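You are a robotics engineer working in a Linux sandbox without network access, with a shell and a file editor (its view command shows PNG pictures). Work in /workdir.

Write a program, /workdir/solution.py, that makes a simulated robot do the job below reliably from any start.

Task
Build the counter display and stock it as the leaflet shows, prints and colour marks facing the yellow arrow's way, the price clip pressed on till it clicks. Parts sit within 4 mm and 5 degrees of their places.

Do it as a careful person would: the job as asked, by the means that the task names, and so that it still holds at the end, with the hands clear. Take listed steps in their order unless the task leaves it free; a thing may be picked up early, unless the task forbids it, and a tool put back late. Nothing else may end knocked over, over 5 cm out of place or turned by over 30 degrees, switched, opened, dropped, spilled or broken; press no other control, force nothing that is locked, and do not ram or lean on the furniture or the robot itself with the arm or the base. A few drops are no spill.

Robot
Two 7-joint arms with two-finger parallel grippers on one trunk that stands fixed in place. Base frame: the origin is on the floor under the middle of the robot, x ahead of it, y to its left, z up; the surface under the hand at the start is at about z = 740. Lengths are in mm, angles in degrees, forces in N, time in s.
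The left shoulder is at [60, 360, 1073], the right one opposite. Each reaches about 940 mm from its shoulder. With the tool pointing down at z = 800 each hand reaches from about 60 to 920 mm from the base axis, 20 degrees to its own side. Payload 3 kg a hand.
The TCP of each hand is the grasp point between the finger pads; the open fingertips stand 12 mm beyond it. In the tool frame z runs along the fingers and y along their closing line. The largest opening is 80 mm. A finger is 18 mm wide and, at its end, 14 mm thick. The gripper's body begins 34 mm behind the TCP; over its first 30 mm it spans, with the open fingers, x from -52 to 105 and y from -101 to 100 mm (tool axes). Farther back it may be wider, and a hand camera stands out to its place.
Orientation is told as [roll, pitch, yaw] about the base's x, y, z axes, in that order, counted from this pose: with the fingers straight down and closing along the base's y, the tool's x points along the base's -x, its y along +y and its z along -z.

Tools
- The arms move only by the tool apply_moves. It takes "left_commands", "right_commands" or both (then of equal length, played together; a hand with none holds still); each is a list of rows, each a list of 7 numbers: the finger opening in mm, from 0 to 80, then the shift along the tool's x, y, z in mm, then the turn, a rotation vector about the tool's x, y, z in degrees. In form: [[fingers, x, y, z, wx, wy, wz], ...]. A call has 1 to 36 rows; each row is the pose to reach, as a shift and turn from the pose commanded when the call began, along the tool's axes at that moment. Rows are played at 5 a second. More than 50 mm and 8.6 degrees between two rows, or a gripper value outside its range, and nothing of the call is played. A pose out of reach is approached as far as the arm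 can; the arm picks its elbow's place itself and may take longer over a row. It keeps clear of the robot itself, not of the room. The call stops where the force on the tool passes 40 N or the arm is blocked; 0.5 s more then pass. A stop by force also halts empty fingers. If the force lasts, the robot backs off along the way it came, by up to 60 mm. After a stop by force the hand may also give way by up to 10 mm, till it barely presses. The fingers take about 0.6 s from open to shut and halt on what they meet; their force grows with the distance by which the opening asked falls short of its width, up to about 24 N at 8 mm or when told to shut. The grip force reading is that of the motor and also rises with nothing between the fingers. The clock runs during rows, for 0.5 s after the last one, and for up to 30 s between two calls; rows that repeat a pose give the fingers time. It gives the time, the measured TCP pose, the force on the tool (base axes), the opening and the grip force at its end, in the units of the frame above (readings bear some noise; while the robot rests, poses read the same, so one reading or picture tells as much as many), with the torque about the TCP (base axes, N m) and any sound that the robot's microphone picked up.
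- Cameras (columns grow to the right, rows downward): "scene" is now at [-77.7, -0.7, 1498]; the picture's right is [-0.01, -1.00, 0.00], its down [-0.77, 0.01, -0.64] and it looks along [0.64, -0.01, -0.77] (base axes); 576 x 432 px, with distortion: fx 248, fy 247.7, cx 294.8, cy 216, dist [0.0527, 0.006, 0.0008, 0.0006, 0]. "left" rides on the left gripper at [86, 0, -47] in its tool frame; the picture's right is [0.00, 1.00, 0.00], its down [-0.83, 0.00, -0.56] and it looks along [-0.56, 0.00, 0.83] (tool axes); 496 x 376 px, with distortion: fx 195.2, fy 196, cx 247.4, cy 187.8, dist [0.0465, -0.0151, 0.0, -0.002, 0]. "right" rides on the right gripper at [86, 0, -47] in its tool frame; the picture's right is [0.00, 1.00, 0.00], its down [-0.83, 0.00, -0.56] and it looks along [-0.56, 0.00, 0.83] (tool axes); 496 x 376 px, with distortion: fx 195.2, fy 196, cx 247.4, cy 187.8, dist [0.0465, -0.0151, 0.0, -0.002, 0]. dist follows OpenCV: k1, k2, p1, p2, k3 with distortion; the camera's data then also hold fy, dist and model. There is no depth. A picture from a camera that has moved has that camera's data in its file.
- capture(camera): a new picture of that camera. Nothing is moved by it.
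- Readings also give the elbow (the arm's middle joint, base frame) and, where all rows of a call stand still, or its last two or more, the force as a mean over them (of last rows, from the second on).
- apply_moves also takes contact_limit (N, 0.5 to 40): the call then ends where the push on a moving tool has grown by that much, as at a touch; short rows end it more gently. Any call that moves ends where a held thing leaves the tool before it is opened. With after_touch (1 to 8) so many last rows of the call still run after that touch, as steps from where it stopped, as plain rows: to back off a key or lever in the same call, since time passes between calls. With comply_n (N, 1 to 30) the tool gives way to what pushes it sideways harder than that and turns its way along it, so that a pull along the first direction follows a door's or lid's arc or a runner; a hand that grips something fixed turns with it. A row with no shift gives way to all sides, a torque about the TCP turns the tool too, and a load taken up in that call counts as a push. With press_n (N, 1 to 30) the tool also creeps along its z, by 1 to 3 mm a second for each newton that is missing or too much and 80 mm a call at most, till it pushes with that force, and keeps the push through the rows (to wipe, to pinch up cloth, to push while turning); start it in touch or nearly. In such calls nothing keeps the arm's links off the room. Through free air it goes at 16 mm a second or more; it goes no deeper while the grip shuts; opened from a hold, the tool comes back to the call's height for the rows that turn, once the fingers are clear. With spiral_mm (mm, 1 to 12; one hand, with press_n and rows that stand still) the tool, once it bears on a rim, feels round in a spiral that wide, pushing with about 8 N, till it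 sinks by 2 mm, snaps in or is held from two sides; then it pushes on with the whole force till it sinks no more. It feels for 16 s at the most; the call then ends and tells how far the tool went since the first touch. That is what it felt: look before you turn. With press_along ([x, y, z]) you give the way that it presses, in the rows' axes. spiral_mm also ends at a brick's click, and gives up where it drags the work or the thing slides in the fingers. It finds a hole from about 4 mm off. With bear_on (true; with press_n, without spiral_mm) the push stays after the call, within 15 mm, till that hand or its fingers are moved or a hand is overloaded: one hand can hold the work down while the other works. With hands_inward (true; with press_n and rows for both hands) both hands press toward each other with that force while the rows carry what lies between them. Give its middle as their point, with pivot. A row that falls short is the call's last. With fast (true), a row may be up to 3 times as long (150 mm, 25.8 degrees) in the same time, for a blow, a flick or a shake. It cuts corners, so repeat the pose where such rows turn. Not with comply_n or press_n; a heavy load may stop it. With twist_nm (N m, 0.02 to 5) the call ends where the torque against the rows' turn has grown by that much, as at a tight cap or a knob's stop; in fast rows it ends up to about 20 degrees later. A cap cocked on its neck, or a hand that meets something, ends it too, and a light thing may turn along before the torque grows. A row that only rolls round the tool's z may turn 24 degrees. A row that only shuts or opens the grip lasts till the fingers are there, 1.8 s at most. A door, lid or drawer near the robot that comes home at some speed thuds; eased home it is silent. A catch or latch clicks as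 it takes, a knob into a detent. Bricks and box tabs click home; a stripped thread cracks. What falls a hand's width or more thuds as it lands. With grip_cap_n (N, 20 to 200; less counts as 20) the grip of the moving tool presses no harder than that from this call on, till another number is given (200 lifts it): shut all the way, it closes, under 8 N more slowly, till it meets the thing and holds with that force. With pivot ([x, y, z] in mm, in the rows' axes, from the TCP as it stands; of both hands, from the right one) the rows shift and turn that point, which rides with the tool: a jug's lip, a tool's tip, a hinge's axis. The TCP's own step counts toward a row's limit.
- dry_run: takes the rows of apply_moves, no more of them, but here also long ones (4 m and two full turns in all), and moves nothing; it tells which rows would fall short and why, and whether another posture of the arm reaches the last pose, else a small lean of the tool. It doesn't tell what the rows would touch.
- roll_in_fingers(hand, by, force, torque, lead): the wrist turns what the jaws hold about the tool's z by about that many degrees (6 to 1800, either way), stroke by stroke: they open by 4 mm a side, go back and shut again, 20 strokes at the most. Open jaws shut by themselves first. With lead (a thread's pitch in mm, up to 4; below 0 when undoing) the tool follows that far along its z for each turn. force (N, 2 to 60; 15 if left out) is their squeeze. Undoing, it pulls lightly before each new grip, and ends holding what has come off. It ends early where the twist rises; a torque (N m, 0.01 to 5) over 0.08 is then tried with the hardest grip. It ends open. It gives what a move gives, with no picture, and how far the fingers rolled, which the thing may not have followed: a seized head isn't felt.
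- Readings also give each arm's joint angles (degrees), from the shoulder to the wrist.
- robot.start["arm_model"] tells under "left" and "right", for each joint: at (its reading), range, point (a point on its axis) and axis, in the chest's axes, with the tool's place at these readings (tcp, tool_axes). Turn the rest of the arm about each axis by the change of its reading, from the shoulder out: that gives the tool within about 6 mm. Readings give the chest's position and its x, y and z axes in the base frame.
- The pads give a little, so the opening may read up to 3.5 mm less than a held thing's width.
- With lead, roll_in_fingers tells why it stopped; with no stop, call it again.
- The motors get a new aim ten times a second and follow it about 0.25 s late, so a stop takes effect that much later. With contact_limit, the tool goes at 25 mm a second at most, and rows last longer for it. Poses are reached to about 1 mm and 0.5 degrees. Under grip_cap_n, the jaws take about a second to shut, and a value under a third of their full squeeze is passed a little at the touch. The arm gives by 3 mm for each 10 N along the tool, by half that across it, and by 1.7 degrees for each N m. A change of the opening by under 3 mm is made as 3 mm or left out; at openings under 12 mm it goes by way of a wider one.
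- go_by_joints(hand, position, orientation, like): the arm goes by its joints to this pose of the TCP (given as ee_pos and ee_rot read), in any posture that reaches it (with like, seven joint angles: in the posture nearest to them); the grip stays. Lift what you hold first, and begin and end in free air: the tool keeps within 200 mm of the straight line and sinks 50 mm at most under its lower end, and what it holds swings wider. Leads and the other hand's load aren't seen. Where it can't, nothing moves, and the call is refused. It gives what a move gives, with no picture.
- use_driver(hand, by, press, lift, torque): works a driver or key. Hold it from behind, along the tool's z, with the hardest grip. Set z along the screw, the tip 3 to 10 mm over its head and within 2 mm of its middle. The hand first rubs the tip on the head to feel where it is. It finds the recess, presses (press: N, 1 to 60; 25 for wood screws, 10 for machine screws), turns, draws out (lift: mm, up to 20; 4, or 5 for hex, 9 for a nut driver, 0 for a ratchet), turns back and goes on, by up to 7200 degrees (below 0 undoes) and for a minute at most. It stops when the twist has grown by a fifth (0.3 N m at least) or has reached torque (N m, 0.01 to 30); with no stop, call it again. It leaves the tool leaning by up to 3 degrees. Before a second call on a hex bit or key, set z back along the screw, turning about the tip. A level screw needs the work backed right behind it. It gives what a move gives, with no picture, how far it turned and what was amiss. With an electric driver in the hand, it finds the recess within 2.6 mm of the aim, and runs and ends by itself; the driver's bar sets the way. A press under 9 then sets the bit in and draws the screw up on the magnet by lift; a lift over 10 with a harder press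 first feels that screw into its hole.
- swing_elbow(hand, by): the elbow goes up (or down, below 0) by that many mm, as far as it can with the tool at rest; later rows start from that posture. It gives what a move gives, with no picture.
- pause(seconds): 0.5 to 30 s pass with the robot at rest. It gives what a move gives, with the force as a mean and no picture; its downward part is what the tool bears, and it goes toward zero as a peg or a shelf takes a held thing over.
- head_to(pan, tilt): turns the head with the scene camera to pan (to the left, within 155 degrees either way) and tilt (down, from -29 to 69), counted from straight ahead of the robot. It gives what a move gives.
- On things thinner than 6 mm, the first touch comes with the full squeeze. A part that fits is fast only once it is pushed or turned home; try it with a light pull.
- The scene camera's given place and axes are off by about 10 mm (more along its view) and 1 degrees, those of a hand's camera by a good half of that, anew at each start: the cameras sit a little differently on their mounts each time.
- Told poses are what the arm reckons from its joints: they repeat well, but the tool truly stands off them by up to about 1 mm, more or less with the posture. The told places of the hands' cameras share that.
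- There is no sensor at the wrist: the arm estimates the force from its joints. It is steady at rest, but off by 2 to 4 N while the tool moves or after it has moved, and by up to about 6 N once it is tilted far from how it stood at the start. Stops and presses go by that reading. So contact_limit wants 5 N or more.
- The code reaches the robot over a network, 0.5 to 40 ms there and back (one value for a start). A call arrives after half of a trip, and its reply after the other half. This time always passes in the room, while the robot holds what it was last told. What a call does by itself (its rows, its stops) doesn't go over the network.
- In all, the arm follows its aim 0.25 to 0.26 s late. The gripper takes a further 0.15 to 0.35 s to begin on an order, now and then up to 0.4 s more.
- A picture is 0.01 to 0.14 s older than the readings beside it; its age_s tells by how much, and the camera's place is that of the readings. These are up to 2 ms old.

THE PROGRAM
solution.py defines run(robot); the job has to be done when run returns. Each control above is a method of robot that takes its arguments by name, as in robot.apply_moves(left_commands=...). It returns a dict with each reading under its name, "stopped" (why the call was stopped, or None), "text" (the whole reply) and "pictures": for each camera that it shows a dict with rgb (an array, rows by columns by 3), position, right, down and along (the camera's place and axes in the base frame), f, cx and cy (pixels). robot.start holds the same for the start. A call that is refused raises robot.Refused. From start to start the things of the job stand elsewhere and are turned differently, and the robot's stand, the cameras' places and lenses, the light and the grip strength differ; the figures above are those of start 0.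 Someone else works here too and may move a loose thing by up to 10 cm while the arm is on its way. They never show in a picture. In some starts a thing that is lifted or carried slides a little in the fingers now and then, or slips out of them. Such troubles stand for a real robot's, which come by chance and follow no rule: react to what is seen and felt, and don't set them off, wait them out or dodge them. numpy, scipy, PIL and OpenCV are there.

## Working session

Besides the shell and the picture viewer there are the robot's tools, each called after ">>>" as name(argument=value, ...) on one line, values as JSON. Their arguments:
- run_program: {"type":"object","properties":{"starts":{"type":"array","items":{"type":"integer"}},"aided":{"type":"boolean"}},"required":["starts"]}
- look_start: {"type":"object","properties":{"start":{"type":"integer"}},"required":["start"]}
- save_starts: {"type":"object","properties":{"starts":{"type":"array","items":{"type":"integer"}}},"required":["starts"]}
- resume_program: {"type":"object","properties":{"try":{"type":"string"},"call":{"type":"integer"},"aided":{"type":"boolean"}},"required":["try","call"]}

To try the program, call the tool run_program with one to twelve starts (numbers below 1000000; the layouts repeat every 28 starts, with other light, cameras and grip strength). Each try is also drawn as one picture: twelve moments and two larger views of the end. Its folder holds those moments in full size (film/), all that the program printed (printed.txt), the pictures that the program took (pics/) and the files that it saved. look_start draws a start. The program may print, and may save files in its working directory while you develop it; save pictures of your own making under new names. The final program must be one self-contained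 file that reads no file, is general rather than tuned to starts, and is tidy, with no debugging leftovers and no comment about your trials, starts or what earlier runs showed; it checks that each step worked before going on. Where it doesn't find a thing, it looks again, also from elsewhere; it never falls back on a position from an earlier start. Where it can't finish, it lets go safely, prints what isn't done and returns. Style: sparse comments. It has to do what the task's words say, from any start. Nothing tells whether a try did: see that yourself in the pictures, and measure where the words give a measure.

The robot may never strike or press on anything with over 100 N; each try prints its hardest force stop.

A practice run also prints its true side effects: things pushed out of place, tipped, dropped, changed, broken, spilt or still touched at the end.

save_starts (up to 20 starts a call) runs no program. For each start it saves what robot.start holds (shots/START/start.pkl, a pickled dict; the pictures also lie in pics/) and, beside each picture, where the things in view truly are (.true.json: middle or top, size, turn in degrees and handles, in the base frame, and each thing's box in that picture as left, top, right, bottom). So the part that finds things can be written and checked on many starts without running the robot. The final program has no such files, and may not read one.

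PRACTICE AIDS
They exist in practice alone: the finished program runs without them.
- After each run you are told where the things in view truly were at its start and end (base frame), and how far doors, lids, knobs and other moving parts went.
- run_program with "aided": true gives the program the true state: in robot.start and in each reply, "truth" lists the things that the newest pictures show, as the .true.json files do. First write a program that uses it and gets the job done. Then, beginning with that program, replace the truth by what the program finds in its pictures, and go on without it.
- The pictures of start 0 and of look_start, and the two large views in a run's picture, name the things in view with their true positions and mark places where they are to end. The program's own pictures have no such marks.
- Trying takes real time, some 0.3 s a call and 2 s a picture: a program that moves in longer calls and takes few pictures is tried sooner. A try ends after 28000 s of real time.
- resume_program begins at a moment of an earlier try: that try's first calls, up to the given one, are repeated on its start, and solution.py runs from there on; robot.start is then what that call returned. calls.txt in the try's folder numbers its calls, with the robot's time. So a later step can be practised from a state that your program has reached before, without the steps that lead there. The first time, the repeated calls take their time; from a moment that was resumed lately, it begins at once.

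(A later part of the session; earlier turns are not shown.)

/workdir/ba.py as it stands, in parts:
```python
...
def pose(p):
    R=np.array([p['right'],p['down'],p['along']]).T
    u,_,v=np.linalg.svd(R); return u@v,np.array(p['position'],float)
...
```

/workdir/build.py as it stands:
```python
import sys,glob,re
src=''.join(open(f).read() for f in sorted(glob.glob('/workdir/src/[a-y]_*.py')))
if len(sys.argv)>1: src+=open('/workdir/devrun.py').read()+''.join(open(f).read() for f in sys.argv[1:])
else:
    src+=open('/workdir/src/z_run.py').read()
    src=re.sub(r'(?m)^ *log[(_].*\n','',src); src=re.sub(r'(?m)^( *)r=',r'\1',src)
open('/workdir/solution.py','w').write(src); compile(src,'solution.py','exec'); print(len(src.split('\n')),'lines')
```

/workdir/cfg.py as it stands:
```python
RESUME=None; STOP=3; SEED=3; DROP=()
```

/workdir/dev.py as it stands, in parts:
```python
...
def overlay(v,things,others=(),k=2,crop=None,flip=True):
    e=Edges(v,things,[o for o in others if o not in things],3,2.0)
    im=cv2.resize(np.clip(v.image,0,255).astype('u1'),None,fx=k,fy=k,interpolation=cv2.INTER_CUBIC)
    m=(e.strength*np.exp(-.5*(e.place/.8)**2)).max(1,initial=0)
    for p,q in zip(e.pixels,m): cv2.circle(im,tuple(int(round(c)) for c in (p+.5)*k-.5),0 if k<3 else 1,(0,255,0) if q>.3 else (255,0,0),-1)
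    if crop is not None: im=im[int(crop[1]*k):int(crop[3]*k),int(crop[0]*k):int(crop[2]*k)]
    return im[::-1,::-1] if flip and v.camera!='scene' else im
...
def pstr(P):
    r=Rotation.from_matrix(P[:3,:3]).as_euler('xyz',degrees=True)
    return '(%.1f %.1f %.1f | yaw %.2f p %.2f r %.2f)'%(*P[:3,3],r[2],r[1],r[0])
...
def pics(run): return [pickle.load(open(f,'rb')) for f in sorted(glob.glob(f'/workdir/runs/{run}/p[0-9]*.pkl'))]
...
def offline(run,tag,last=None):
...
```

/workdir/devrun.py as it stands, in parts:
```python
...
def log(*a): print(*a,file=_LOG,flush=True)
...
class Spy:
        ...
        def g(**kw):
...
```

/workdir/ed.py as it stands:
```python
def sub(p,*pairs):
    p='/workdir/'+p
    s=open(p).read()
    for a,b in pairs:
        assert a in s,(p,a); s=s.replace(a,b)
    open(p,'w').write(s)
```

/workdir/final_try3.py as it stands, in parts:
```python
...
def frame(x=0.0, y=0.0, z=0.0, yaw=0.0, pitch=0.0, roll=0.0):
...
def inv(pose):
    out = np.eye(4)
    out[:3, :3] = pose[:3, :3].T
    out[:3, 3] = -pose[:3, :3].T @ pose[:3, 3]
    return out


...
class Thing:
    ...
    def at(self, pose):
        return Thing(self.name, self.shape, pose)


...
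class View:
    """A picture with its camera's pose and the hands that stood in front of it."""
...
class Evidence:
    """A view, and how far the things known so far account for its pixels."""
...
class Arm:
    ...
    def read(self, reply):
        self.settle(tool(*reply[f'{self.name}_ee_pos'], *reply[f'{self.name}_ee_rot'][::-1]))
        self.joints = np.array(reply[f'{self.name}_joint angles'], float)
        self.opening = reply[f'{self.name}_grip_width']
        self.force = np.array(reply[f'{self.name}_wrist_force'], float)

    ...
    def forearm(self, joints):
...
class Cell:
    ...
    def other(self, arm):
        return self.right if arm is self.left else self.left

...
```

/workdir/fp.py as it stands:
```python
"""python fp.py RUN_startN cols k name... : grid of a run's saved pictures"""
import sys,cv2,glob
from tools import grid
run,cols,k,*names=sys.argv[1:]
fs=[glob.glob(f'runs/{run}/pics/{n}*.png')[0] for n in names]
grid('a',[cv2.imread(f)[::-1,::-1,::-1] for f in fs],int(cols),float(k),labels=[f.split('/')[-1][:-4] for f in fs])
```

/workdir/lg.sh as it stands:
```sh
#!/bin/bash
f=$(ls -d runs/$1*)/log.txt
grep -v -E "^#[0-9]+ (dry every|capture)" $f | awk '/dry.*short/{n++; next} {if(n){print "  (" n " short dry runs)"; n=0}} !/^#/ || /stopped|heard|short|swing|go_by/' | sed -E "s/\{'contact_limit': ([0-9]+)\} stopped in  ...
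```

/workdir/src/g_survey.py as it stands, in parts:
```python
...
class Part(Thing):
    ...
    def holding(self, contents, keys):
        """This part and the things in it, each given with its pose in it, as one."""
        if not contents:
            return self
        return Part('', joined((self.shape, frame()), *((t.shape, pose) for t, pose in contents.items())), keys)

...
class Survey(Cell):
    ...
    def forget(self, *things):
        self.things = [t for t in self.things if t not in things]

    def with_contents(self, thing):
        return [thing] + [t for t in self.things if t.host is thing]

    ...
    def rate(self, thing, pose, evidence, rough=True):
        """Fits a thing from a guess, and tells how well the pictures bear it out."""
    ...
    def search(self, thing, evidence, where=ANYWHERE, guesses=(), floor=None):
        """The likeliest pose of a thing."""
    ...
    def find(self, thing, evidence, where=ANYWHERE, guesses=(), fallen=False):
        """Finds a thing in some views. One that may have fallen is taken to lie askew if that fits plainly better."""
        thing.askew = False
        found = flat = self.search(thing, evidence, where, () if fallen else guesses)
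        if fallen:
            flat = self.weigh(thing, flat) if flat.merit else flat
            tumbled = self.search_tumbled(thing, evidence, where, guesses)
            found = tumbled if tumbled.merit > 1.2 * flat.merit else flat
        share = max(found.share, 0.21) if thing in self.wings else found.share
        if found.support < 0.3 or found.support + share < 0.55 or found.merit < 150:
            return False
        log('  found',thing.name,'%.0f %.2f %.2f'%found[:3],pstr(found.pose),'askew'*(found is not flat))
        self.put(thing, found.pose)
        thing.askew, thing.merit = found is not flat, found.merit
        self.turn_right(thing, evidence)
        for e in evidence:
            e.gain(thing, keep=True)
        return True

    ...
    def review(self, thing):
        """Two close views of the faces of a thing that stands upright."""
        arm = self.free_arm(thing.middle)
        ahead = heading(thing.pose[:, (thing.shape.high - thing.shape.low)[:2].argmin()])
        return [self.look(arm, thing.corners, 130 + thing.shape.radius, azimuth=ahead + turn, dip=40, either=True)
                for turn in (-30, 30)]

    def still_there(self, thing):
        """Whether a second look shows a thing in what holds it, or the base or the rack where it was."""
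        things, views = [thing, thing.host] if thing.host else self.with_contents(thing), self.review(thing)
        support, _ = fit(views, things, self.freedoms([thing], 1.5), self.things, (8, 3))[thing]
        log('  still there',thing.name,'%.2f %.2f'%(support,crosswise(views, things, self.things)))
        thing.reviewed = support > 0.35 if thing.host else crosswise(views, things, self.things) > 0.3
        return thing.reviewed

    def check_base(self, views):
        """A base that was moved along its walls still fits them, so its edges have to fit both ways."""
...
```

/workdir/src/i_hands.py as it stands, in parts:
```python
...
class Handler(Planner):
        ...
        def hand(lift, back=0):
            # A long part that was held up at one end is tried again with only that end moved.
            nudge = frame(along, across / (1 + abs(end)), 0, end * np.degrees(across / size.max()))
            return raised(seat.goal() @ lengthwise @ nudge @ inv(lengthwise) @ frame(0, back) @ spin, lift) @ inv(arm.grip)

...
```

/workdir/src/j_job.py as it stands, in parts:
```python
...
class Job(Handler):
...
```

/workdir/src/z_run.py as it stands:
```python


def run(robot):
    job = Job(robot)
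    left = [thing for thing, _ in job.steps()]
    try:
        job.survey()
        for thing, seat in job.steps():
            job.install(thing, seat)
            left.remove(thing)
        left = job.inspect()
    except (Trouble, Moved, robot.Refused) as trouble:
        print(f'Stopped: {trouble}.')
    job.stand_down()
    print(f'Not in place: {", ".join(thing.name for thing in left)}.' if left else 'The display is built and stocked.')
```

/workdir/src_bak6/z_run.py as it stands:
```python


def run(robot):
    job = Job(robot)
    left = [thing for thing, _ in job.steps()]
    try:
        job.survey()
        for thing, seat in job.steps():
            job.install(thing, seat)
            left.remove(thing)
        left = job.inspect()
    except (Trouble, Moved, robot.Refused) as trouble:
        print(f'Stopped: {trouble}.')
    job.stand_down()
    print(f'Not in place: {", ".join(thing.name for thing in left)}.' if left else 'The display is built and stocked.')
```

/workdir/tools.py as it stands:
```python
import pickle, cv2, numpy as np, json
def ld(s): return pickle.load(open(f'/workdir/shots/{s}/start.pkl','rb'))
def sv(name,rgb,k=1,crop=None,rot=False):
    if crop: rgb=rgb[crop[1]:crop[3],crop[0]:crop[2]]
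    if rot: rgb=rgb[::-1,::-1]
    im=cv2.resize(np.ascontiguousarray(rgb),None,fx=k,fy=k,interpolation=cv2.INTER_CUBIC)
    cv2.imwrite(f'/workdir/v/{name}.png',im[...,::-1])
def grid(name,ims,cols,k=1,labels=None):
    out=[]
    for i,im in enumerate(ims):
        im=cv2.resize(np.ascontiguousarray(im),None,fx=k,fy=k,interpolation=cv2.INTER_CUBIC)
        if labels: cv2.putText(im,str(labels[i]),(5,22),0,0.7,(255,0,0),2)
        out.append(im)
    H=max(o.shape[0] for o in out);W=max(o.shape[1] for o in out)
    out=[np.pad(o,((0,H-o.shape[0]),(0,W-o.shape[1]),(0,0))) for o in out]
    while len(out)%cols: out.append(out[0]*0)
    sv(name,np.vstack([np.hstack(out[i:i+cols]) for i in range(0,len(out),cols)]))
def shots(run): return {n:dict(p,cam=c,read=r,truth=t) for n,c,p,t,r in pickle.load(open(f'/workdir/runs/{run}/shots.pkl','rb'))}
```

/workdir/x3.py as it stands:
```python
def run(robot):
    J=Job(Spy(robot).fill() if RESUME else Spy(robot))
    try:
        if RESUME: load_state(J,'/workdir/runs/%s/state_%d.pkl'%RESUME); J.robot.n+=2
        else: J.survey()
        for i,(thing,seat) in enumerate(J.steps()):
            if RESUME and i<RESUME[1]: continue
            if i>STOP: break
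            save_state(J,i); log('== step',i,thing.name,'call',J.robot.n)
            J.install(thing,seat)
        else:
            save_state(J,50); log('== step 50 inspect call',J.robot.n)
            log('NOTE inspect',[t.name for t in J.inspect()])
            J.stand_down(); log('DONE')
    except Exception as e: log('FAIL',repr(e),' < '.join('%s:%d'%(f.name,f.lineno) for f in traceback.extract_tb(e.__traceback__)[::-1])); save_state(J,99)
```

>>> run_program(starts=[201,145,117,61])

```text
start 201: the program ran to its end; ended at 361 s after 230 calls; force stops 0; side effects: none; picture: runs/054_start201/film.png
truly, at the start (base frame, mm): display base middle [672.0, -13.0, 758.0], turned -101.0 degrees; stepped wing middle [665.0, 363.0, 849.0], turned -99.0 degrees; stepped wing middle [660.0, 329.0, 849.0], turned -99.0 degrees; back brace middle [649.0, 260.0, 777.0], turned -9.0 degrees; header card middle [654.0, 295.0, 799.0], turned -9.0 degrees; round topper middle [562.0, 218.0, 785.0], turned -9.0 degrees; lip balm tier middle [712.0, -310.0, 762.0], turned -90.0 degrees; lip balm carton middle [518.0, -310.0, 785.0], turned -90.0 degrees; lip balm carton middle [518.0, -198.0, 785.0], turned -90.0 degrees; lip balm carton middle [559.0, -515.0, 751.0], turned 1.0 degrees; serum tier middle [778.0, -310.0, 762.0], turned -90.0 degrees; serum bottle middle [518.0, -366.0, 788.0], turned -90.0 degrees; serum bottle middle [576.0, -343.0, 788.0], turned -90.0 degrees; serum bottle middle [682.0, -485.0, 779.0], turned -120.0 degrees; cream tier middle [646.0, -310.0, 762.0], turned -90.0 degrees; cream carton middle [484.0, -483.0, 782.0], turned -163.0 degrees
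truly, at the end (base frame, mm): display base middle [673.0, -14.0, 758.0], turned -101.0 degrees; stepped wing middle [662.0, -125.0, 844.0], turned -101.0 degrees; stepped wing middle [706.0, 93.0, 844.0], turned -101.0 degrees; back brace middle [765.0, -33.0, 812.0], turned -101.0 degrees; header card middle [754.0, 280.0, 799.0], turned -9.0 degrees; round topper middle [562.0, 218.0, 785.0], turned -9.0 degrees; lip balm tier middle [712.0, -310.0, 762.0], turned -90.0 degrees; lip balm carton middle [518.0, -310.0, 785.0], turned -90.0 degrees; lip balm carton middle [518.0, -198.0, 785.0], turned -90.0 degrees; lip balm carton middle [559.0, -515.0, 751.0], turned 1.0 degrees; serum tier middle [778.0, -310.0, 762.0], turned -90.0 degrees; serum bottle middle [518.0, -366.0, 788.0], turned -90.0 degrees; serum bottle middle [576.0, -343.0, 788.0], turned -90.0 degrees; serum bottle middle [682.0, -485.0, 779.0], turned -120.0 degrees; cream tier middle [646.0, -310.0, 762.0], turned -90.0 degrees; cream carton middle [484.0, -483.0, 782.0], turned -163.0 degrees

start 145: the program ran to its end; ended at 373 s after 242 calls; force stops 0; side effects: none; picture: runs/054_start145/film.png
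truly, at the start (base frame, mm): display base middle [672.0, -12.0, 758.0], turned -101.0 degrees; stepped wing middle [665.0, 363.0, 849.0], turned -99.0 degrees; stepped wing middle [660.0, 329.0, 849.0], turned -99.0 degrees; back brace middle [649.0, 260.0, 777.0], turned -9.0 degrees; header card middle [654.0, 295.0, 799.0], turned -9.0 degrees; round topper middle [562.0, 218.0, 785.0], turned -9.0 degrees; lip balm tier middle [712.0, -310.0, 762.0], turned -90.0 degrees; lip balm carton middle [518.0, -310.0, 785.0], turned -90.0 degrees; lip balm carton middle [518.0, -198.0, 785.0], turned -90.0 degrees; lip balm carton middle [559.0, -515.0, 751.0], turned 1.0 degrees; serum tier middle [778.0, -310.0, 762.0], turned -90.0 degrees; serum bottle middle [518.0, -366.0, 788.0], turned -90.0 degrees; serum bottle middle [576.0, -343.0, 788.0], turned -90.0 degrees; serum bottle middle [683.0, -485.0, 779.0], turned -120.0 degrees; cream tier middle [646.0, -310.0, 762.0], turned -90.0 degrees; cream carton middle [484.0, -483.0, 782.0], turned -163.0 degrees
truly, at the end (base frame, mm): display base middle [671.0, -12.0, 758.0], turned -101.0 degrees; stepped wing middle [661.0, -123.0, 844.0], turned -101.0 degrees; stepped wing middle [703.0, 95.0, 844.0], turned -101.0 degrees; back brace middle [764.0, -30.0, 812.0], turned -101.0 degrees; header card middle [753.0, 278.0, 799.0], turned -8.0 degrees; round topper middle [562.0, 215.0, 785.0], turned -8.0 degrees; lip balm tier middle [712.0, -310.0, 762.0], turned -90.0 degrees; lip balm carton middle [518.0, -310.0, 785.0], turned -90.0 degrees; lip balm carton middle [518.0, -198.0, 785.0], turned -90.0 degrees; lip balm carton middle [559.0, -515.0, 751.0], turned 1.0 degrees; serum tier middle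 [778.0, -310.0, 762.0], turned -90.0 degrees; serum bottle middle [518.0, -366.0, 788.0], turned -90.0 degrees; serum bottle middle [576.0, -343.0, 788.0], turned -90.0 degrees; serum bottle middle [683.0, -485.0, 779.0], turned -120.0 degrees; cream tier middle [646.0, -310.0, 762.0], turned -90.0 degrees; cream carton middle [484.0, -483.0, 782.0], turned -163.0 degrees

start 117: the program ran to its end; ended at 356 s after 227 calls; force stops 0; side effects: none; picture: runs/054_start117/film.png
truly, at the start (base frame, mm): display base middle [672.0, -12.0, 758.0], turned -101.0 degrees; stepped wing middle [665.0, 363.0, 849.0], turned -99.0 degrees; stepped wing middle [660.0, 329.0, 849.0], turned -99.0 degrees; back brace middle [649.0, 260.0, 777.0], turned -9.0 degrees; header card middle [654.0, 295.0, 799.0], turned -9.0 degrees; round topper middle [562.0, 218.0, 785.0], turned -9.0 degrees; lip balm tier middle [712.0, -310.0, 762.0], turned -90.0 degrees; lip balm carton middle [518.0, -310.0, 785.0], turned -90.0 degrees; lip balm carton middle [518.0, -198.0, 785.0], turned -90.0 degrees; lip balm carton middle [559.0, -515.0, 751.0], turned 1.0 degrees; serum tier middle [778.0, -310.0, 762.0], turned -90.0 degrees; serum bottle middle [518.0, -366.0, 788.0], turned -90.0 degrees; serum bottle middle [576.0, -343.0, 788.0], turned -90.0 degrees; serum bottle middle [683.0, -485.0, 779.0], turned -120.0 degrees; cream tier middle [646.0, -310.0, 762.0], turned -90.0 degrees; cream carton middle [484.0, -483.0, 782.0], turned -163.0 degrees
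truly, at the end (base frame, mm): display base middle [671.0, -14.0, 758.0], turned -101.0 degrees; stepped wing middle [662.0, -125.0, 844.0], turned -101.0 degrees; stepped wing middle [703.0, 94.0, 844.0], turned -101.0 degrees; back brace middle [764.0, -32.0, 812.0], turned -101.0 degrees; header card middle [754.0, 284.0, 799.0], turned -8.0 degrees; round topper middle [562.0, 218.0, 785.0], turned -8.0 degrees; lip balm tier middle [712.0, -310.0, 762.0], turned -90.0 degrees; lip balm carton middle [518.0, -310.0, 785.0], turned -90.0 degrees; lip balm carton middle [518.0, -198.0, 785.0], turned -90.0 degrees; lip balm carton middle [559.0, -515.0, 751.0], turned 1.0 degrees; serum tier middle [778.0, -310.0, 762.0], turned -90.0 degrees; serum bottle middle [518.0, -366.0, 788.0], turned -90.0 degrees; serum bottle middle [576.0, -343.0, 788.0], turned -90.0 degrees; serum bottle middle [683.0, -485.0, 779.0], turned -120.0 degrees; cream tier middle [646.0, -310.0, 762.0], turned -90.0 degrees; cream carton middle [484.0, -483.0, 782.0], turned -163.0 degrees

start 61: the program ran to its end; ended at 361 s after 233 calls; force stops 0; side effects: none; picture: runs/054_start61/film.png
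truly, at the start (base frame, mm): display base middle [672.0, -12.0, 758.0], turned -101.0 degrees; stepped wing middle [665.0, 363.0, 849.0], turned -99.0 degrees; stepped wing middle [660.0, 329.0, 849.0], turned -99.0 degrees; back brace middle [649.0, 260.0, 777.0], turned -9.0 degrees; header card middle [654.0, 295.0, 799.0], turned -9.0 degrees; round topper middle [562.0, 218.0, 785.0], turned -9.0 degrees; lip balm tier middle [712.0, -310.0, 762.0], turned -90.0 degrees; lip balm carton middle [518.0, -310.0, 785.0], turned -90.0 degrees; lip balm carton middle [518.0, -198.0, 785.0], turned -90.0 degrees; lip balm carton middle [559.0, -515.0, 751.0], turned 1.0 degrees; serum tier middle [778.0, -310.0, 762.0], turned -90.0 degrees; serum bottle middle [518.0, -366.0, 788.0], turned -90.0 degrees; serum bottle middle [576.0, -343.0, 788.0], turned -90.0 degrees; serum bottle middle [683.0, -485.0, 779.0], turned -120.0 degrees; cream tier middle [646.0, -310.0, 762.0], turned -90.0 degrees; cream carton middle [484.0, -483.0, 782.0], turned -163.0 degrees
truly, at the end (base frame, mm): display base middle [671.0, -14.0, 758.0], turned -101.0 degrees; stepped wing middle [660.0, -125.0, 844.0], turned -101.0 degrees; stepped wing middle [704.0, 93.0, 844.0], turned -101.0 degrees; back brace middle [764.0, -32.0, 812.0], turned -101.0 degrees; header card middle [753.0, 280.0, 799.0], turned -8.0 degrees; round topper middle [562.0, 218.0, 785.0], turned -9.0 degrees; lip balm tier middle [712.0, -310.0, 762.0], turned -90.0 degrees; lip balm carton middle [518.0, -310.0, 785.0], turned -90.0 degrees; lip balm carton middle [518.0, -198.0, 785.0], turned -90.0 degrees; lip balm carton middle [559.0, -515.0, 751.0], turned 1.0 degrees; serum tier middle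 [778.0, -310.0, 762.0], turned -90.0 degrees; serum bottle middle [518.0, -366.0, 788.0], turned -90.0 degrees; serum bottle middle [576.0, -343.0, 788.0], turned -90.0 degrees; serum bottle middle [683.0, -485.0, 779.0], turned -120.0 degrees; cream tier middle [646.0, -310.0, 762.0], turned -90.0 degrees; cream carton middle [484.0, -483.0, 782.0], turned -163.0 degrees
```

```bash
cd /workdir && for s in 201 145 117 61; do echo "--- $s"; ./lg.sh 054_start$s 150 | sed -n '/== step 3/,$p' | grep -E "plan|lowered|sits|sight header|MOVED|TROUBLE|FAIL|watcher|REH|REG|placed"; done
```

```text
--- 201
 plan header left 5.1 (0.0 0.0 86.0 | 0.0 0.0 0.0) of 498
 sight header [ 2.9 0.1 -0.1 0.5 0.3 -0.2] header 0.74/609 rack 0.69/586
 REHOVER
 sight header [ 0.9 0. 0.2 -0.3 -0.4 0.1] header 0.76/383 rack 0.68/574
 lowered header left -0.4
 sight header [-0.4 0.1 0.7 -0.5 0.1 -0.1] header 0.60/301 rack 0.63/649
 sits header [0.7 0.7 1.2 0.6 0. 0.1]
 plan brace left 4.6 (-60.0 0.0 42.0 | 0.0 8.0 0.0) of 13
 lowered brace left 0.1
 sits brace [0.3 1.3 0.4 0.2 0. 0.1]
 placed brace 0.50/118
 sits brace [0.4 1.6 0.8 0.1 0. 0. ]
--- 145
 plan header left 4.9 (0.0 0.0 86.0 | 0.0 0.0 0.0) of 498
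 sight header [ 4.1 -0.4 0.4 -0.3 0.1 -0.1] header 0.75/553 rack 0.71/997
 REHOVER
 sight header [ 0.4 0. -0.3 0.1 0.1 -0. ] header 0.77/495 rack 0.71/846
 lowered header left 15.5
 sight header [ 0. 0. -0. -0. 0.1 0. ] header 0.76/508 rack 0.70/825
 lowered header left -0.5
 sight header [-0.2 0. -0.1 0. 0. 0. ] header 0.77/490 rack 0.58/712
 sits header [0. 0.2 0. 0.1 0.1 0.1]
 plan brace left 4.5 (-60.0 0.0 42.0 | 0.0 8.0 0.0) of 13
 lowered brace left -0.5
 sits brace [0.4 1.3 1.2 0.3 0.2 0.1]
 placed brace 0.54/257
 sits brace [0.4 1.8 0.6 0.5 0.2 0. ]
--- 117
 plan header left 4.9 (0.0 0.0 86.0 | 0.0 0.0 0.0) of 498
 sight header [ 0.2 0.8 0.4 0.5 0.1 -0.1] header 0.81/477 rack 0.68/592
 lowered header left -0.1
 sight header [-0.1 0.1 0.2 -0.1 -0. -0. ] header 0.69/347 rack 0.64/669
 sits header [0.7 0.1 0.4 0.2 0.1 0.3]
 plan brace left 4.4 (-60.0 0.0 42.0 | 0.0 8.0 0.0) of 14
 REHOVER
 lowered brace left 0.6
 sits brace [0.5 1.1 0.4 0. 0.2 0. ]
 placed brace 0.61/131
 sits brace [0.9 1.2 0.4 0. 0.1 0. ]
--- 61
 plan header left 4.9 (0.0 0.0 86.0 | 0.0 0.0 0.0) of 498
 sight header [ 4.3 -0.1 0. 0.3 0.5 -0. ] header 0.73/493 rack 0.67/771
 REHOVER
 sight header [ 0.6 0. 0.4 -0.3 -0.2 -0. ] header 0.73/416 rack 0.67/573
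 lowered header left -0.7
 sight header [-0.2 0. 0. -0.2 0.1 0. ] header 0.59/300 rack 0.65/654
 sits header [0.9 0.6 0.6 0.1 0.4 0.1]
 plan brace left 4.7 (-60.0 0.0 42.0 | 0.0 8.0 0.0) of 13
 lowered brace left 0.2
 sits brace [0.4 0.9 0.7 0.4 0.1 0.2]
 placed brace 0.52/124
 sits brace [0.7 1.3 0.6 0.4 0. 0.1]
```

```bash
cd /workdir && cat > xr.py <<'E'
_inst=Job.install
def _inst2(J,thing,seat):
    s=SHIFT.pop(thing.name,None)
    if s:
        M=J.rack.pose@frame(s[0],s[1],0,s[2])@inv(J.rack.pose); log('NOTE true rack',pstr(J.rack.pose))
        for t in J.with_contents(J.rack): t.pose=M@t.pose
    r=_inst(J,thing,seat); log('NOTE rack now',pstr(J.rack.pose)); return r
Job.install=_inst2
E
grep "== step" runs/054_start201/log.txt; echo "RESUME=('054_start201',1); STOP=3; SEED=3; DROP=(); SHIFT={'near wing':(-70,60,4),'brace':(-90,10,-3)}" > cfg.py; python build.py cfg.py devstate.py x3.py xr.py
```

```text
== step 0 clip call 48
== step 1 near wing call 93
== step 2 far wing call 124
== step 3 brace call 155
2838 lines
```

>>> resume_program(try="054_start201", call=93)

```text
start 201: the program ran to its end; ended at 524 s after 259 calls; force stops 0; side effects: none; picture: runs/055_start201/film.png
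truly, at the start (base frame, mm): display base middle [672.0, -13.0, 758.0], turned -101.0 degrees; stepped wing middle [665.0, 363.0, 849.0], turned -99.0 degrees; stepped wing middle [660.0, 329.0, 849.0], turned -99.0 degrees; back brace middle [649.0, 260.0, 777.0], turned -9.0 degrees; header card middle [654.0, 295.0, 799.0], turned -9.0 degrees; round topper middle [562.0, 218.0, 785.0], turned -9.0 degrees; lip balm tier middle [712.0, -310.0, 762.0], turned -90.0 degrees; lip balm carton middle [518.0, -310.0, 785.0], turned -90.0 degrees; lip balm carton middle [518.0, -198.0, 785.0], turned -90.0 degrees; lip balm carton middle [559.0, -515.0, 751.0], turned 1.0 degrees; serum tier middle [778.0, -310.0, 762.0], turned -90.0 degrees; serum bottle middle [518.0, -366.0, 788.0], turned -90.0 degrees; serum bottle middle [576.0, -343.0, 788.0], turned -90.0 degrees; serum bottle middle [682.0, -485.0, 779.0], turned -120.0 degrees; cream tier middle [646.0, -310.0, 762.0], turned -90.0 degrees; cream carton middle [484.0, -483.0, 782.0], turned -163.0 degrees
truly, at the end (base frame, mm): display base middle [672.0, -14.0, 758.0], turned -101.0 degrees; stepped wing middle [665.0, 364.0, 849.0], turned -99.0 degrees; stepped wing middle [660.0, 329.0, 849.0], turned -99.0 degrees; back brace middle [649.0, 260.0, 777.0], turned -9.0 degrees; header card middle [555.0, 310.0, 799.0], turned -9.0 degrees; round topper middle [562.0, 218.0, 785.0], turned -9.0 degrees; lip balm tier middle [712.0, -310.0, 762.0], turned -90.0 degrees; lip balm carton middle [518.0, -310.0, 785.0], turned -90.0 degrees; lip balm carton middle [518.0, -198.0, 785.0], turned -90.0 degrees; lip balm carton middle [559.0, -515.0, 751.0], turned 1.0 degrees; serum tier middle [778.0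, -310.0, 762.0], turned -90.0 degrees; serum bottle middle [518.0, -366.0, 788.0], turned -90.0 degrees; serum bottle middle [576.0, -343.0, 788.0], turned -90.0 degrees; serum bottle middle [682.0, -485.0, 779.0], turned -120.0 degrees; cream tier middle [646.0, -310.0, 762.0], turned -90.0 degrees; cream carton middle [484.0, -483.0, 782.0], turned -163.0 degrees
Looking again, as the near wing is not where it was.
Trying again, as the rack is not to be seen.
Trying again, as the rack is not to be seen.
```

```bash
cd /workdir && ./lg.sh 055_start201 170 | grep -v "short dry" | head -40; ls runs/055_start201/*.pkl | tr '\n' ' ' | sed 's/runs.055_start201.//g'; sed -n 1,200p dev.py | grep -n "^def " 
```

```text
== step 1 near wing call 95
NOTE true rack (654.0 294.5 749.0 | -8.7 0.0 0.0)
 plan near wing left 1.4 (0.0 63.5 187.0 | 90.0 0.0 0.0) of 16
 recheck near wing 0.13 [ 0.8 0.5 0. 0. 0.8 -0.2]
 MOVED the near wing is not where it was
 still there near wing 0.04 0.08
 still there rack 0.06 0.07
 search [(2862, 0.35), (0, 0.06)]
 search [(3091, 0.31), (0, 0.09)]
 search [(4417, 0.32), (288, 0.19)]
 search [(0, 0.03), (0, 0.02)]
 search [(0, 0.05), (0, 0.04)]
 search [(0, 0.08), (0, 0.07)]
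 search [(0, 0.3), (0, 0.02)]
 search [(0, 0.1), (0, 0.08)]
 search [(0, 0.04), (0, 0.03)]
 search [(0, 0.11), (0, 0.07)]
 search [(24, 0.38), (0, 0.11)]
 TROUBLE the rack is not to be seen
 still there near wing 0.04 0.08
 still there rack 0.02 0.05
 search [(3083, 0.37), (0, 0.05)]
 search [(3415, 0.32), (0, 0.08)]
 search [(4552, 0.32), (0, 0.04)]
 search [(0, 0.03), (0, 0.03)]
 search [(0, 0.05), (0, 0.04)]
 search [(0, 0.08), (0, 0.07)]
 search [(0, 0.08), (0, 0.03)]
 search [(0, 0.07), (0, 0.06)]
 search [(8, 0.32), (8, 0.32)]
 search [(0, 0.08), (0, 0.07)]
 search [(10, 0.33), (0, 0.1)]
 TROUBLE the rack is not to be seen
 still there near wing 0.04 0.08
 still there rack 0.01 0.06
 search [(3362, 0.38), (0, 0.19)]
 search [(3190, 0.31), (0, 0.11)]
 search [(4755, 0.33), (100, 0.17)]
 search [(0, 0.03), (0, 0.03)]
 search [(318, 0.11), (0, 0.04)]
p000.pkl p001.pkl p002.pkl p003.pkl p004.pkl p005.pkl p006.pkl p007.pkl p008.pkl p009.pkl p010.pkl p011.pkl p012.pkl p013.pkl p014.pkl p015.pkl p016.pkl p017.pkl p018.pkl p019.pkl p020.pkl p021.pkl p022.pkl p023.pkl p024.pkl p025.pkl p026.pkl p027.pkl p028.pkl p029.pkl p030.pkl p031.pkl p032.pkl p033.pkl p034.pkl p035.pkl p036.pkl p037.pkl p038.pkl p039.pkl p040.pkl p041.pkl p042.pkl p043.pkl p044.pkl p045.pkl p046.pkl p047.pkl p048.pkl p049.pkl p050.pkl p051.pkl p052.pkl p053.pkl p054.pkl p055.pkl p056.pkl p057.pkl p058.pkl p059.pkl p060.pkl p061.pkl p062.pkl p063.pkl p064.pkl p065.pkl p066.pkl p067.pkl p068.pkl p069.pkl p070.pkl p071.pkl p072.pkl p073.pkl p074.pkl p075.pkl p076.pkl p077.pkl p078.pkl state_1.pkl state_99.pkl 7:def tpose(r,h): return frame(*r[h+'_ee_pos'],*r[h+'_ee_rot'][::-1])@DOWN
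8:def mkview(p,mount=None,read=None,cam=None,table=None):
12:def overlay(v,things,others=(),k=2,crop=None,flip=True):
19:def render(v,things):
23:def pstr(P):
26:def fitdims(builder,kw,things,views,others,iters=3,prior=1.5):
48:def defaults(f):
52:def log(*a): LOG.append(' '.join(map(str,a)))
57:def truth(s): return json.load(open(f'/workdir/shots/{s%28}/pics/000_scene.true.json'))['things']
58:def off(P,mid,T,name):
62:def pics(run): return [pickle.load(open(f,'rb')) for f in sorted(glob.glob(f'/workdir/runs/{run}/p[0-9]*.pkl'))]
63:def pic(run,i): return pickle.load(open(f'/workdir/runs/{run}/p{i:03d}.pkl','rb'))
64:def show(run,idx,cols=4,k=.7,name='a'): grid(name,[pic(run,i)['rgb'][::-1,::-1] for i in idx],cols,k,labels=list(idx))
66:def offline(run,tag,last=None):
80:def sight_state(run,n):
93:def zoom(v,things,others,at,w=60,k=4):
```

```bash
cd /workdir && grep -n "log('  search" src/*.py | cut -c1-200; sed -n 64,79p dev.py; cat > t61.py <<'E'
from dev import *
J=offline('055_start201',1); P=pics('055_start201')
true=J.rack.pose
def mk(p):
    a=getattr(J,p['cam'])
    for b in J.arms: b.read(p['read'])
    o=J.other(a); return View(p,a.name,a.mount,[a.hand(),o.hand(),o.forearm(o.joints)],J.table)
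contents={t:inv(true)@t.pose for t in J.things if t.host is J.rack}
whole=J.rack.holding(contents,['plate','wood']); J.forget(J.rack,*contents)
ims=[]
for idx in ((7,8),(9,10),(11,12)):
    views=[mk(P[i]) for i in idx]; ev=[Evidence(v,J.things) for v in views]
    f=J.search(whole,ev,(true[:2,3],230)); g=J.rate(whole,true,ev)
    print(idx,'found %.0f %.2f %.2f'%f[:3],pstr(f.pose),' true %.0f %.2f %.2f'%g[:3],pstr(g.pose))
    ims+=[overlay(v,[whole.at(f.pose)],J.things,1) for v in views]
grid('a',ims,3,1)
E
python t61.py
```

```text
src/g_survey.py:150:        log('  search',thing.name,sorted([(int(f.merit),round(float(f.support),2)) for f in finds])[::-1][:4])
def show(run,idx,cols=4,k=.7,name='a'): grid(name,[pic(run,i)['rgb'][::-1,::-1] for i in idx],cols,k,labels=list(idx))

def offline(run,tag,last=None):
    run=sorted(glob.glob(f'/workdir/runs/{run}*'))[0]
    st=pickle.load(open(f'{run}/state_{tag}.pkl','rb')); s0=ld(0)
    start={**s0,**st.get('last',{}),**(last or {})}
    J=Job(Fake(start))
    for n,p,h,pl,*su in st['things']: J.put(J.part[n],p,h and J.part[h],pl); J.part[n].askew=(su+[False,False])[1]
    L=J.part['leaflet']
    if L.pose[2,2]>.99: L.pose=L.pose@frame(0,0,5,roll=-30.7)
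    for a,s in zip(J.arms,st['arms']): a.mount,a.camera,a.asked,a.aim,a.moves=s
    for a,(n,g,w) in zip(J.arms,st.get('held',[])): a.held,a.grip,a.width=n and J.part[n],g,w
    J.overviews=[]; J.table=st.get('table',J.table); J.bench.pose=frame(*J.tray.pose[:2,3]-[228,0],TABLE); J.table=ConvexHull(np.maximum(J.table.points,[J.tray.pose[0,3]-208,-np.inf]))
    for a,(im,p) in zip(J.arms,st['over']):
        v=View(s0['pictures'][a.name],a.name,np.eye(4),[],J.table); v.image,v.pose=im,p; J.overviews.append(v)
    return J
(7, 8) found 5024 0.20 0.40 (654.4 293.4 749.0 | yaw -8.56 p 0.00 r 0.00)  true 4882 0.20 0.39 (654.0 293.5 749.0 | yaw -8.55 p 0.00 r 0.00)
(9, 10) found 9905 0.22 0.48 (654.0 293.9 749.0 | yaw -8.55 p 0.00 r 0.00)  true 9903 0.22 0.47 (654.0 293.9 749.0 | yaw -8.55 p 0.00 r 0.00)
(11, 12) found 7580 0.24 0.52 (654.9 292.7 749.0 | yaw -8.56 p 0.00 r 0.00)  true 7591 0.24 0.52 (654.9 292.7 749.0 | yaw -8.56 p 0.00 r 0.00)
```

View /workdir/v/a.png

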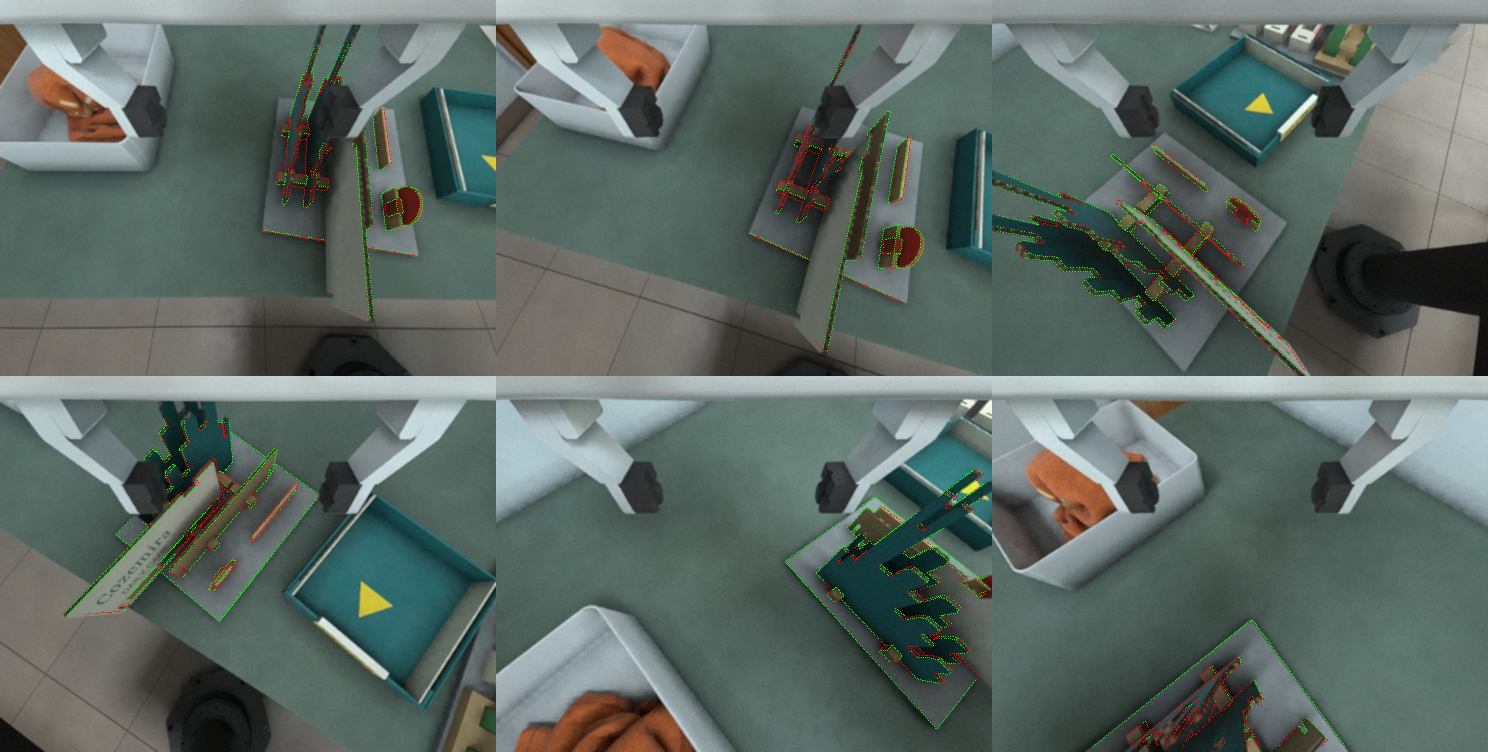

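```bash
cd /workdir && python - <<'E'
from ed import sub
sub('src/g_survey.py',
("""        share = max(found.share, 0.21) if thing in self.wings else found.share
""","""        # The wings and the rack differ little from the table in colour.
        share = max(found.share, 0.21 * (thing in self.wings), 0.25 * ('plate' in thing.keys))
"""),
("""        things, views = [thing, thing.host] if thing.host else self.with_contents(thing), self.review(thing)
""","""        things, views = [thing, thing.host] if thing.host else self.with_contents(thing), self.review(thing)
        before = {t: t.pose for t in self.things}
"""),
("""> 0.3
        return thing.reviewed
""","""> 0.3
        if not thing.reviewed:
            for t, pose in before.items():
                t.pose = pose
        return thing.reviewed
"""))
E
git diff 2>/dev/null | head -1; diff -r src src_bak6 | grep -c "^[<>]"; python build.py cfg.py devstate.py x3.py xr.py
```

```text
44
2843 lines
```

>>> resume_program(try="054_start201", call=93)

```text
start 201: the program ran to its end; ended at 459 s after 232 calls; force stops 1, the hardest at 40 N; side effects: none; picture: runs/056_start201/film.png
truly, at the start (base frame, mm): display base middle [672.0, -13.0, 758.0], turned -101.0 degrees; stepped wing middle [665.0, 363.0, 849.0], turned -99.0 degrees; stepped wing middle [660.0, 329.0, 849.0], turned -99.0 degrees; back brace middle [649.0, 260.0, 777.0], turned -9.0 degrees; header card middle [654.0, 295.0, 799.0], turned -9.0 degrees; round topper middle [562.0, 218.0, 785.0], turned -9.0 degrees; lip balm tier middle [712.0, -310.0, 762.0], turned -90.0 degrees; lip balm carton middle [518.0, -310.0, 785.0], turned -90.0 degrees; lip balm carton middle [518.0, -198.0, 785.0],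 turned -90.0 degrees; lip balm carton middle [559.0, -515.0, 751.0], turned 1.0 degrees; serum tier middle [778.0, -310.0, 762.0], turned -90.0 degrees; serum bottle middle [518.0, -366.0, 788.0], turned -90.0 degrees; serum bottle middle [576.0, -343.0, 788.0], turned -90.0 degrees; serum bottle middle [682.0, -485.0, 779.0], turned -120.0 degrees; cream tier middle [646.0, -310.0, 762.0], turned -90.0 degrees; cream carton middle [484.0, -483.0, 782.0], turned -163.0 degrees
truly, at the end (base frame, mm): display base middle [673.0, -15.0, 758.0], turned -101.0 degrees; stepped wing middle [662.0, -127.0, 844.0], turned -101.0 degrees; stepped wing middle [706.0, 93.0, 844.0], turned -101.0 degrees; back brace middle [765.0, -33.0, 812.0], turned -101.0 degrees; header card middle [555.0, 310.0, 799.0], turned -8.0 degrees; round topper middle [562.0, 218.0, 785.0], turned -9.0 degrees; lip balm tier middle [712.0, -310.0, 762.0], turned -90.0 degrees; lip balm carton middle [518.0, -310.0, 785.0], turned -90.0 degrees; lip balm carton middle [518.0, -198.0, 785.0], turned -90.0 degrees; lip balm carton middle [559.0, -515.0, 751.0], turned 1.0 degrees; serum tier middle [778.0, -310.0, 762.0], turned -90.0 degrees; serum bottle middle [518.0, -366.0, 788.0], turned -90.0 degrees; serum bottle middle [576.0, -343.0, 788.0], turned -90.0 degrees; serum bottle middle [682.0, -485.0, 779.0], turned -120.0 degrees; cream tier middle [646.0, -310.0, 762.0], turned -90.0 degrees; cream carton middle [484.0, -483.0, 782.0], turned -163.0 degrees
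Looking again, as the near wing is not where it was.
Trying again, as the left hand was stopped on its way: stopped in row 13 (left hand): the force on the tool passed its limit at 40 N (the readings are from after the stop); the commanded pose is now the measured one.
```

```bash
cd /workdir && ./lg.sh 056_start201 190 | grep -v "short dry" | grep -E "==|NOTE|plan|MOVED|TROUBLE|still|search|stopped|recheck|FAIL|DONE" | head -50
```

```text
== step 1 near wing call 95
NOTE true rack (654.0 294.5 749.0 | -8.7 0.0 0.0)
 plan near wing left 1.4 (0.0 63.5 187.0 | 90.0 0.0 0.0) of 16
 recheck near wing 0.12 [ 0.6 0.2 0. 0. 0.7 -0.1]
 MOVED the near wing is not where it was
 still there near wing 0.04 0.09
 still there rack 0.02 0.04
 search [(3730, 0.38), (0, 0.14)]
 plan near wing left 1.4 (0.0 63.5 187.0 | 90.0 0.0 0.0) of 16
 recheck near wing 0.29 [ 0.2 1. 0. 0. -0.5 0.2]
 held still 1.10 0.39 0.71 slid 1.06 0.41 0.72 [-0.9 0.1 3.3 0.2 1.4 -0.1]
 held still 1.20 0.44 0.76 slid 1.11 0.44 0.73 [ 0.3 0.1 -0.1 0.4 -0.1 0. ]
 held still 1.12 0.55 0.58 slid 1.08 0.55 0.59 [-1. -0.1 0.2 -0.1 0.1 0.2]
NOTE rack now (653.7 293.7 749.0 | -8.6 0.0 0.0)
== step 2 far wing call 150
 plan far wing left 1.1 (0.0 63.5 187.0 | 90.0 -15.0 0.0) of 12
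 recheck far wing 0.65 [ 0.3 0.4 -0. -0. -0.1 -0.1]
 held still 1.06 0.42 0.64 slid 1.09 0.44 0.72 [ 1.3 0.2 7.4 0.3 -0.1 -0. ]
 held still 1.10 0.38 0.72 slid 1.05 0.38 0.72 [-0.2 0.2 0. 0.2 -0.2 -0.2]
 held still 0.99 0.38 0.62 slid 0.95 0.38 0.62 [-0.5 0. 0.3 -0. 0.3 0. ]
NOTE rack now (653.3 293.1 749.0 | -8.7 0.0 0.0)
== step 3 brace call 179
NOTE true rack (653.3 293.1 749.0 | -8.7 0.0 0.0)
 plan brace left 11.2 (65.0 0.0 54.0 | 0.0 -15.0 0.0) of 1
#187 apply l t281 n13 [616.0, 279.8, 862.5] [-11.0, -13.7, -0.2] w 21.8 F [-0.3, 1.7, 2.8] stopped in row 13 (left hand): the force on the tool passed its limit at 40 N (the reading
 TROUBLE the left hand was stopped on its way: stopped in row 13 (left hand): the force on the tool passed its limit at 40 N (the readings are from after the stop); the commanded pose is now
 still there brace 0.16 0.09
 still there rack 0.25 0.07
 search [(9971, 0.53), (979, 0.27)]
 plan brace left 11.1 (65.0 0.0 54.0 | 0.0 -15.0 0.0) of 1
 recheck brace 0.48 [-1.6 0.8 0. 0.1 0. -0.7]
 held still 1.38 0.60 0.79 slid 1.37 0.60 0.83 [ 0.4 0.2 1.2 0. 0.9 -0. ]
 held still 1.27 0.67 0.61 slid 1.24 0.67 0.63 [0.5 0.2 0.3 0. 0.1 0.1]
 held still 1.33 0.67 0.66 slid 1.28 0.69 0.65 [-3.4 -0. 1. -0. 0.1 0. ]
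 held still 1.35 0.68 0.68 slid 1.29 0.68 0.67 [ 0.2 -0. -0.6 -0. 0.1 0. ]
 held still 1.24 0.58 0.67 slid 1.19 0.58 0.67 [ 0. 0.1 0.4 0. -0.2 -0. ]
 held still 1.22 0.57 0.65 slid 1.17 0.57 0.65 [-0.2 0.1 -0. 0.1 0.1 -0.1]
 held still 1.22 0.54 0.68 slid 1.16 0.54 0.68 [-0.2 -0. -0.1 -0. -0. 0. ]
 held still 1.24 0.59 0.66 slid 1.17 0.59 0.64 [ 0.2 -0. -0. -0. 0.2 0. ]
 held still 1.22 0.56 0.66 slid 1.19 0.56 0.67 [-0.2 0. 0.3 -0. 0.1 -0. ]
 held still 1.19 0.54 0.66 slid 1.17 0.56 0.67 [-2.9 -0. 0.6 -0. 0.1 0. ]
 held still 1.32 0.68 0.65 slid 1.24 0.70 0.60 [-3.4 -0.1 1.5 -0. 0.6 0.1]
 held still 1.25 0.57 0.68 slid 1.19 0.58 0.67 [-0. 0.1 0.2 0. -0.1 -0.1]
 held still 1.33 0.68 0.65 slid 1.24 0.70 0.61 [-3.6 -0.1 1.6 0. 0.7 0.1]
 held still 1.32 0.68 0.65 slid 1.23 0.70 0.60 [-2.6 -0. 0.4 0.3 0.2 -0.1]
 held still 1.32 0.74 0.60 slid 1.29 0.77 0.61 [-3.8 0.1 1.6 -0. 2. -0.1]
 held still 1.31 0.70 0.61 slid 1.31 0.70 0.66 [-0.3 0. 0.1 -0.1 0.1 -0. ]
 held still 1.33 0.74 0.60 slid 1.31 0.74 0.63 [-3.8 -0.2 0.8 -0.4 0.5 0.3]
NOTE rack now (653.6 294.2 749.0 | -8.6 0.0 0.0)
```

```bash
cd /workdir && echo "RESUME=None; STOP=99; SEED=3; DROP=()" > cfg.py; python - <<'E'
import json,glob
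for run,lo,hi in (('053_start218',-22,None),('053_start223',14,30)):
    fs=sorted(glob.glob(f'/workdir/runs/{run}/pics/*.json'))[lo:hi]
    print(run,' '.join(f.split('/')[-1][:-5]+str([int(v) for v in json.load(open(f))['position']]).replace(' ','') for f in fs))
E
```

```text
053_start218 610_left[462,264,1136] 616_right[545,17,1053] 617_left[461,264,1096] 619_right[545,17,1053] 620_left[463,262,1096] 625_right[545,17,1053] 626_left[463,262,1023] 630_left[463,262,1073] 637_left[654,590,860] 651_left[467,399,937] 658_left[580,513,897] 661_left[454,513,898] 669_left[615,395,850] 679_right[624,-5,1107] 680_left[723,242,1052] 682_right[624,-6,1107] 683_left[723,242,1053] 689_right[624,-6,1107] 690_left[722,242,1006] 694_left[722,241,1056] 703_left[392,6,1078] 708_right[652,-27,1079]
053_start223 052_right[526,-262,1065] 055_right[361,-329,1066] 059_right[440,-425,1065] 066_right[528,321,937] 086_left[431,229,872] 098_right[557,-324,896] 099_left[404,-61,865] 116_left[404,-60,874] 125_left[614,354,1033] 129_left[564,527,1027] 133_left[415,442,1097] 138_left[612,353,1033] 147_left[404,210,1137] 154_right[702,-22,987] 155_left[404,210,1030] 159_right[702,-22,987]
```

```bash
cd /workdir && python fp.py 053_start218 2 1.0 637 669 && cp v/a.png v/b.png && python fp.py 053_start223 2 1.0 125 138 && python -c "
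import cv2,numpy as np
cv2.imwrite('/workdir/v/a.png',np.vstack([cv2.imread('/workdir/v/b.png'),cv2.imread('/workdir/v/a.png')]))"
```

```text
(no output)
```

View /workdir/v/a.png

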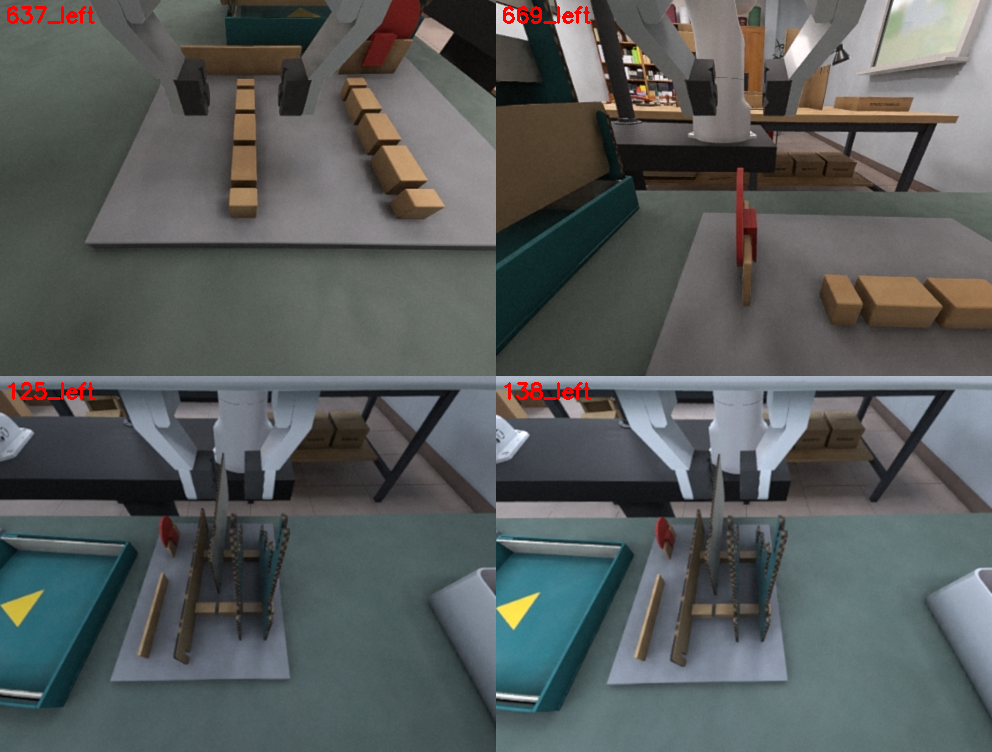

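```bash
cd /workdir && python build.py && python lint.py && grep -n " log(\|open(\|pickle\|import os\|truth" solution.py; awk 'length>125' solution.py | wc -l; cp solution.py final_try4.py; rm -rf src_bak7; cp -r src src_bak7
```

```text
2752 lines
attrs never read set()
[]
0
```

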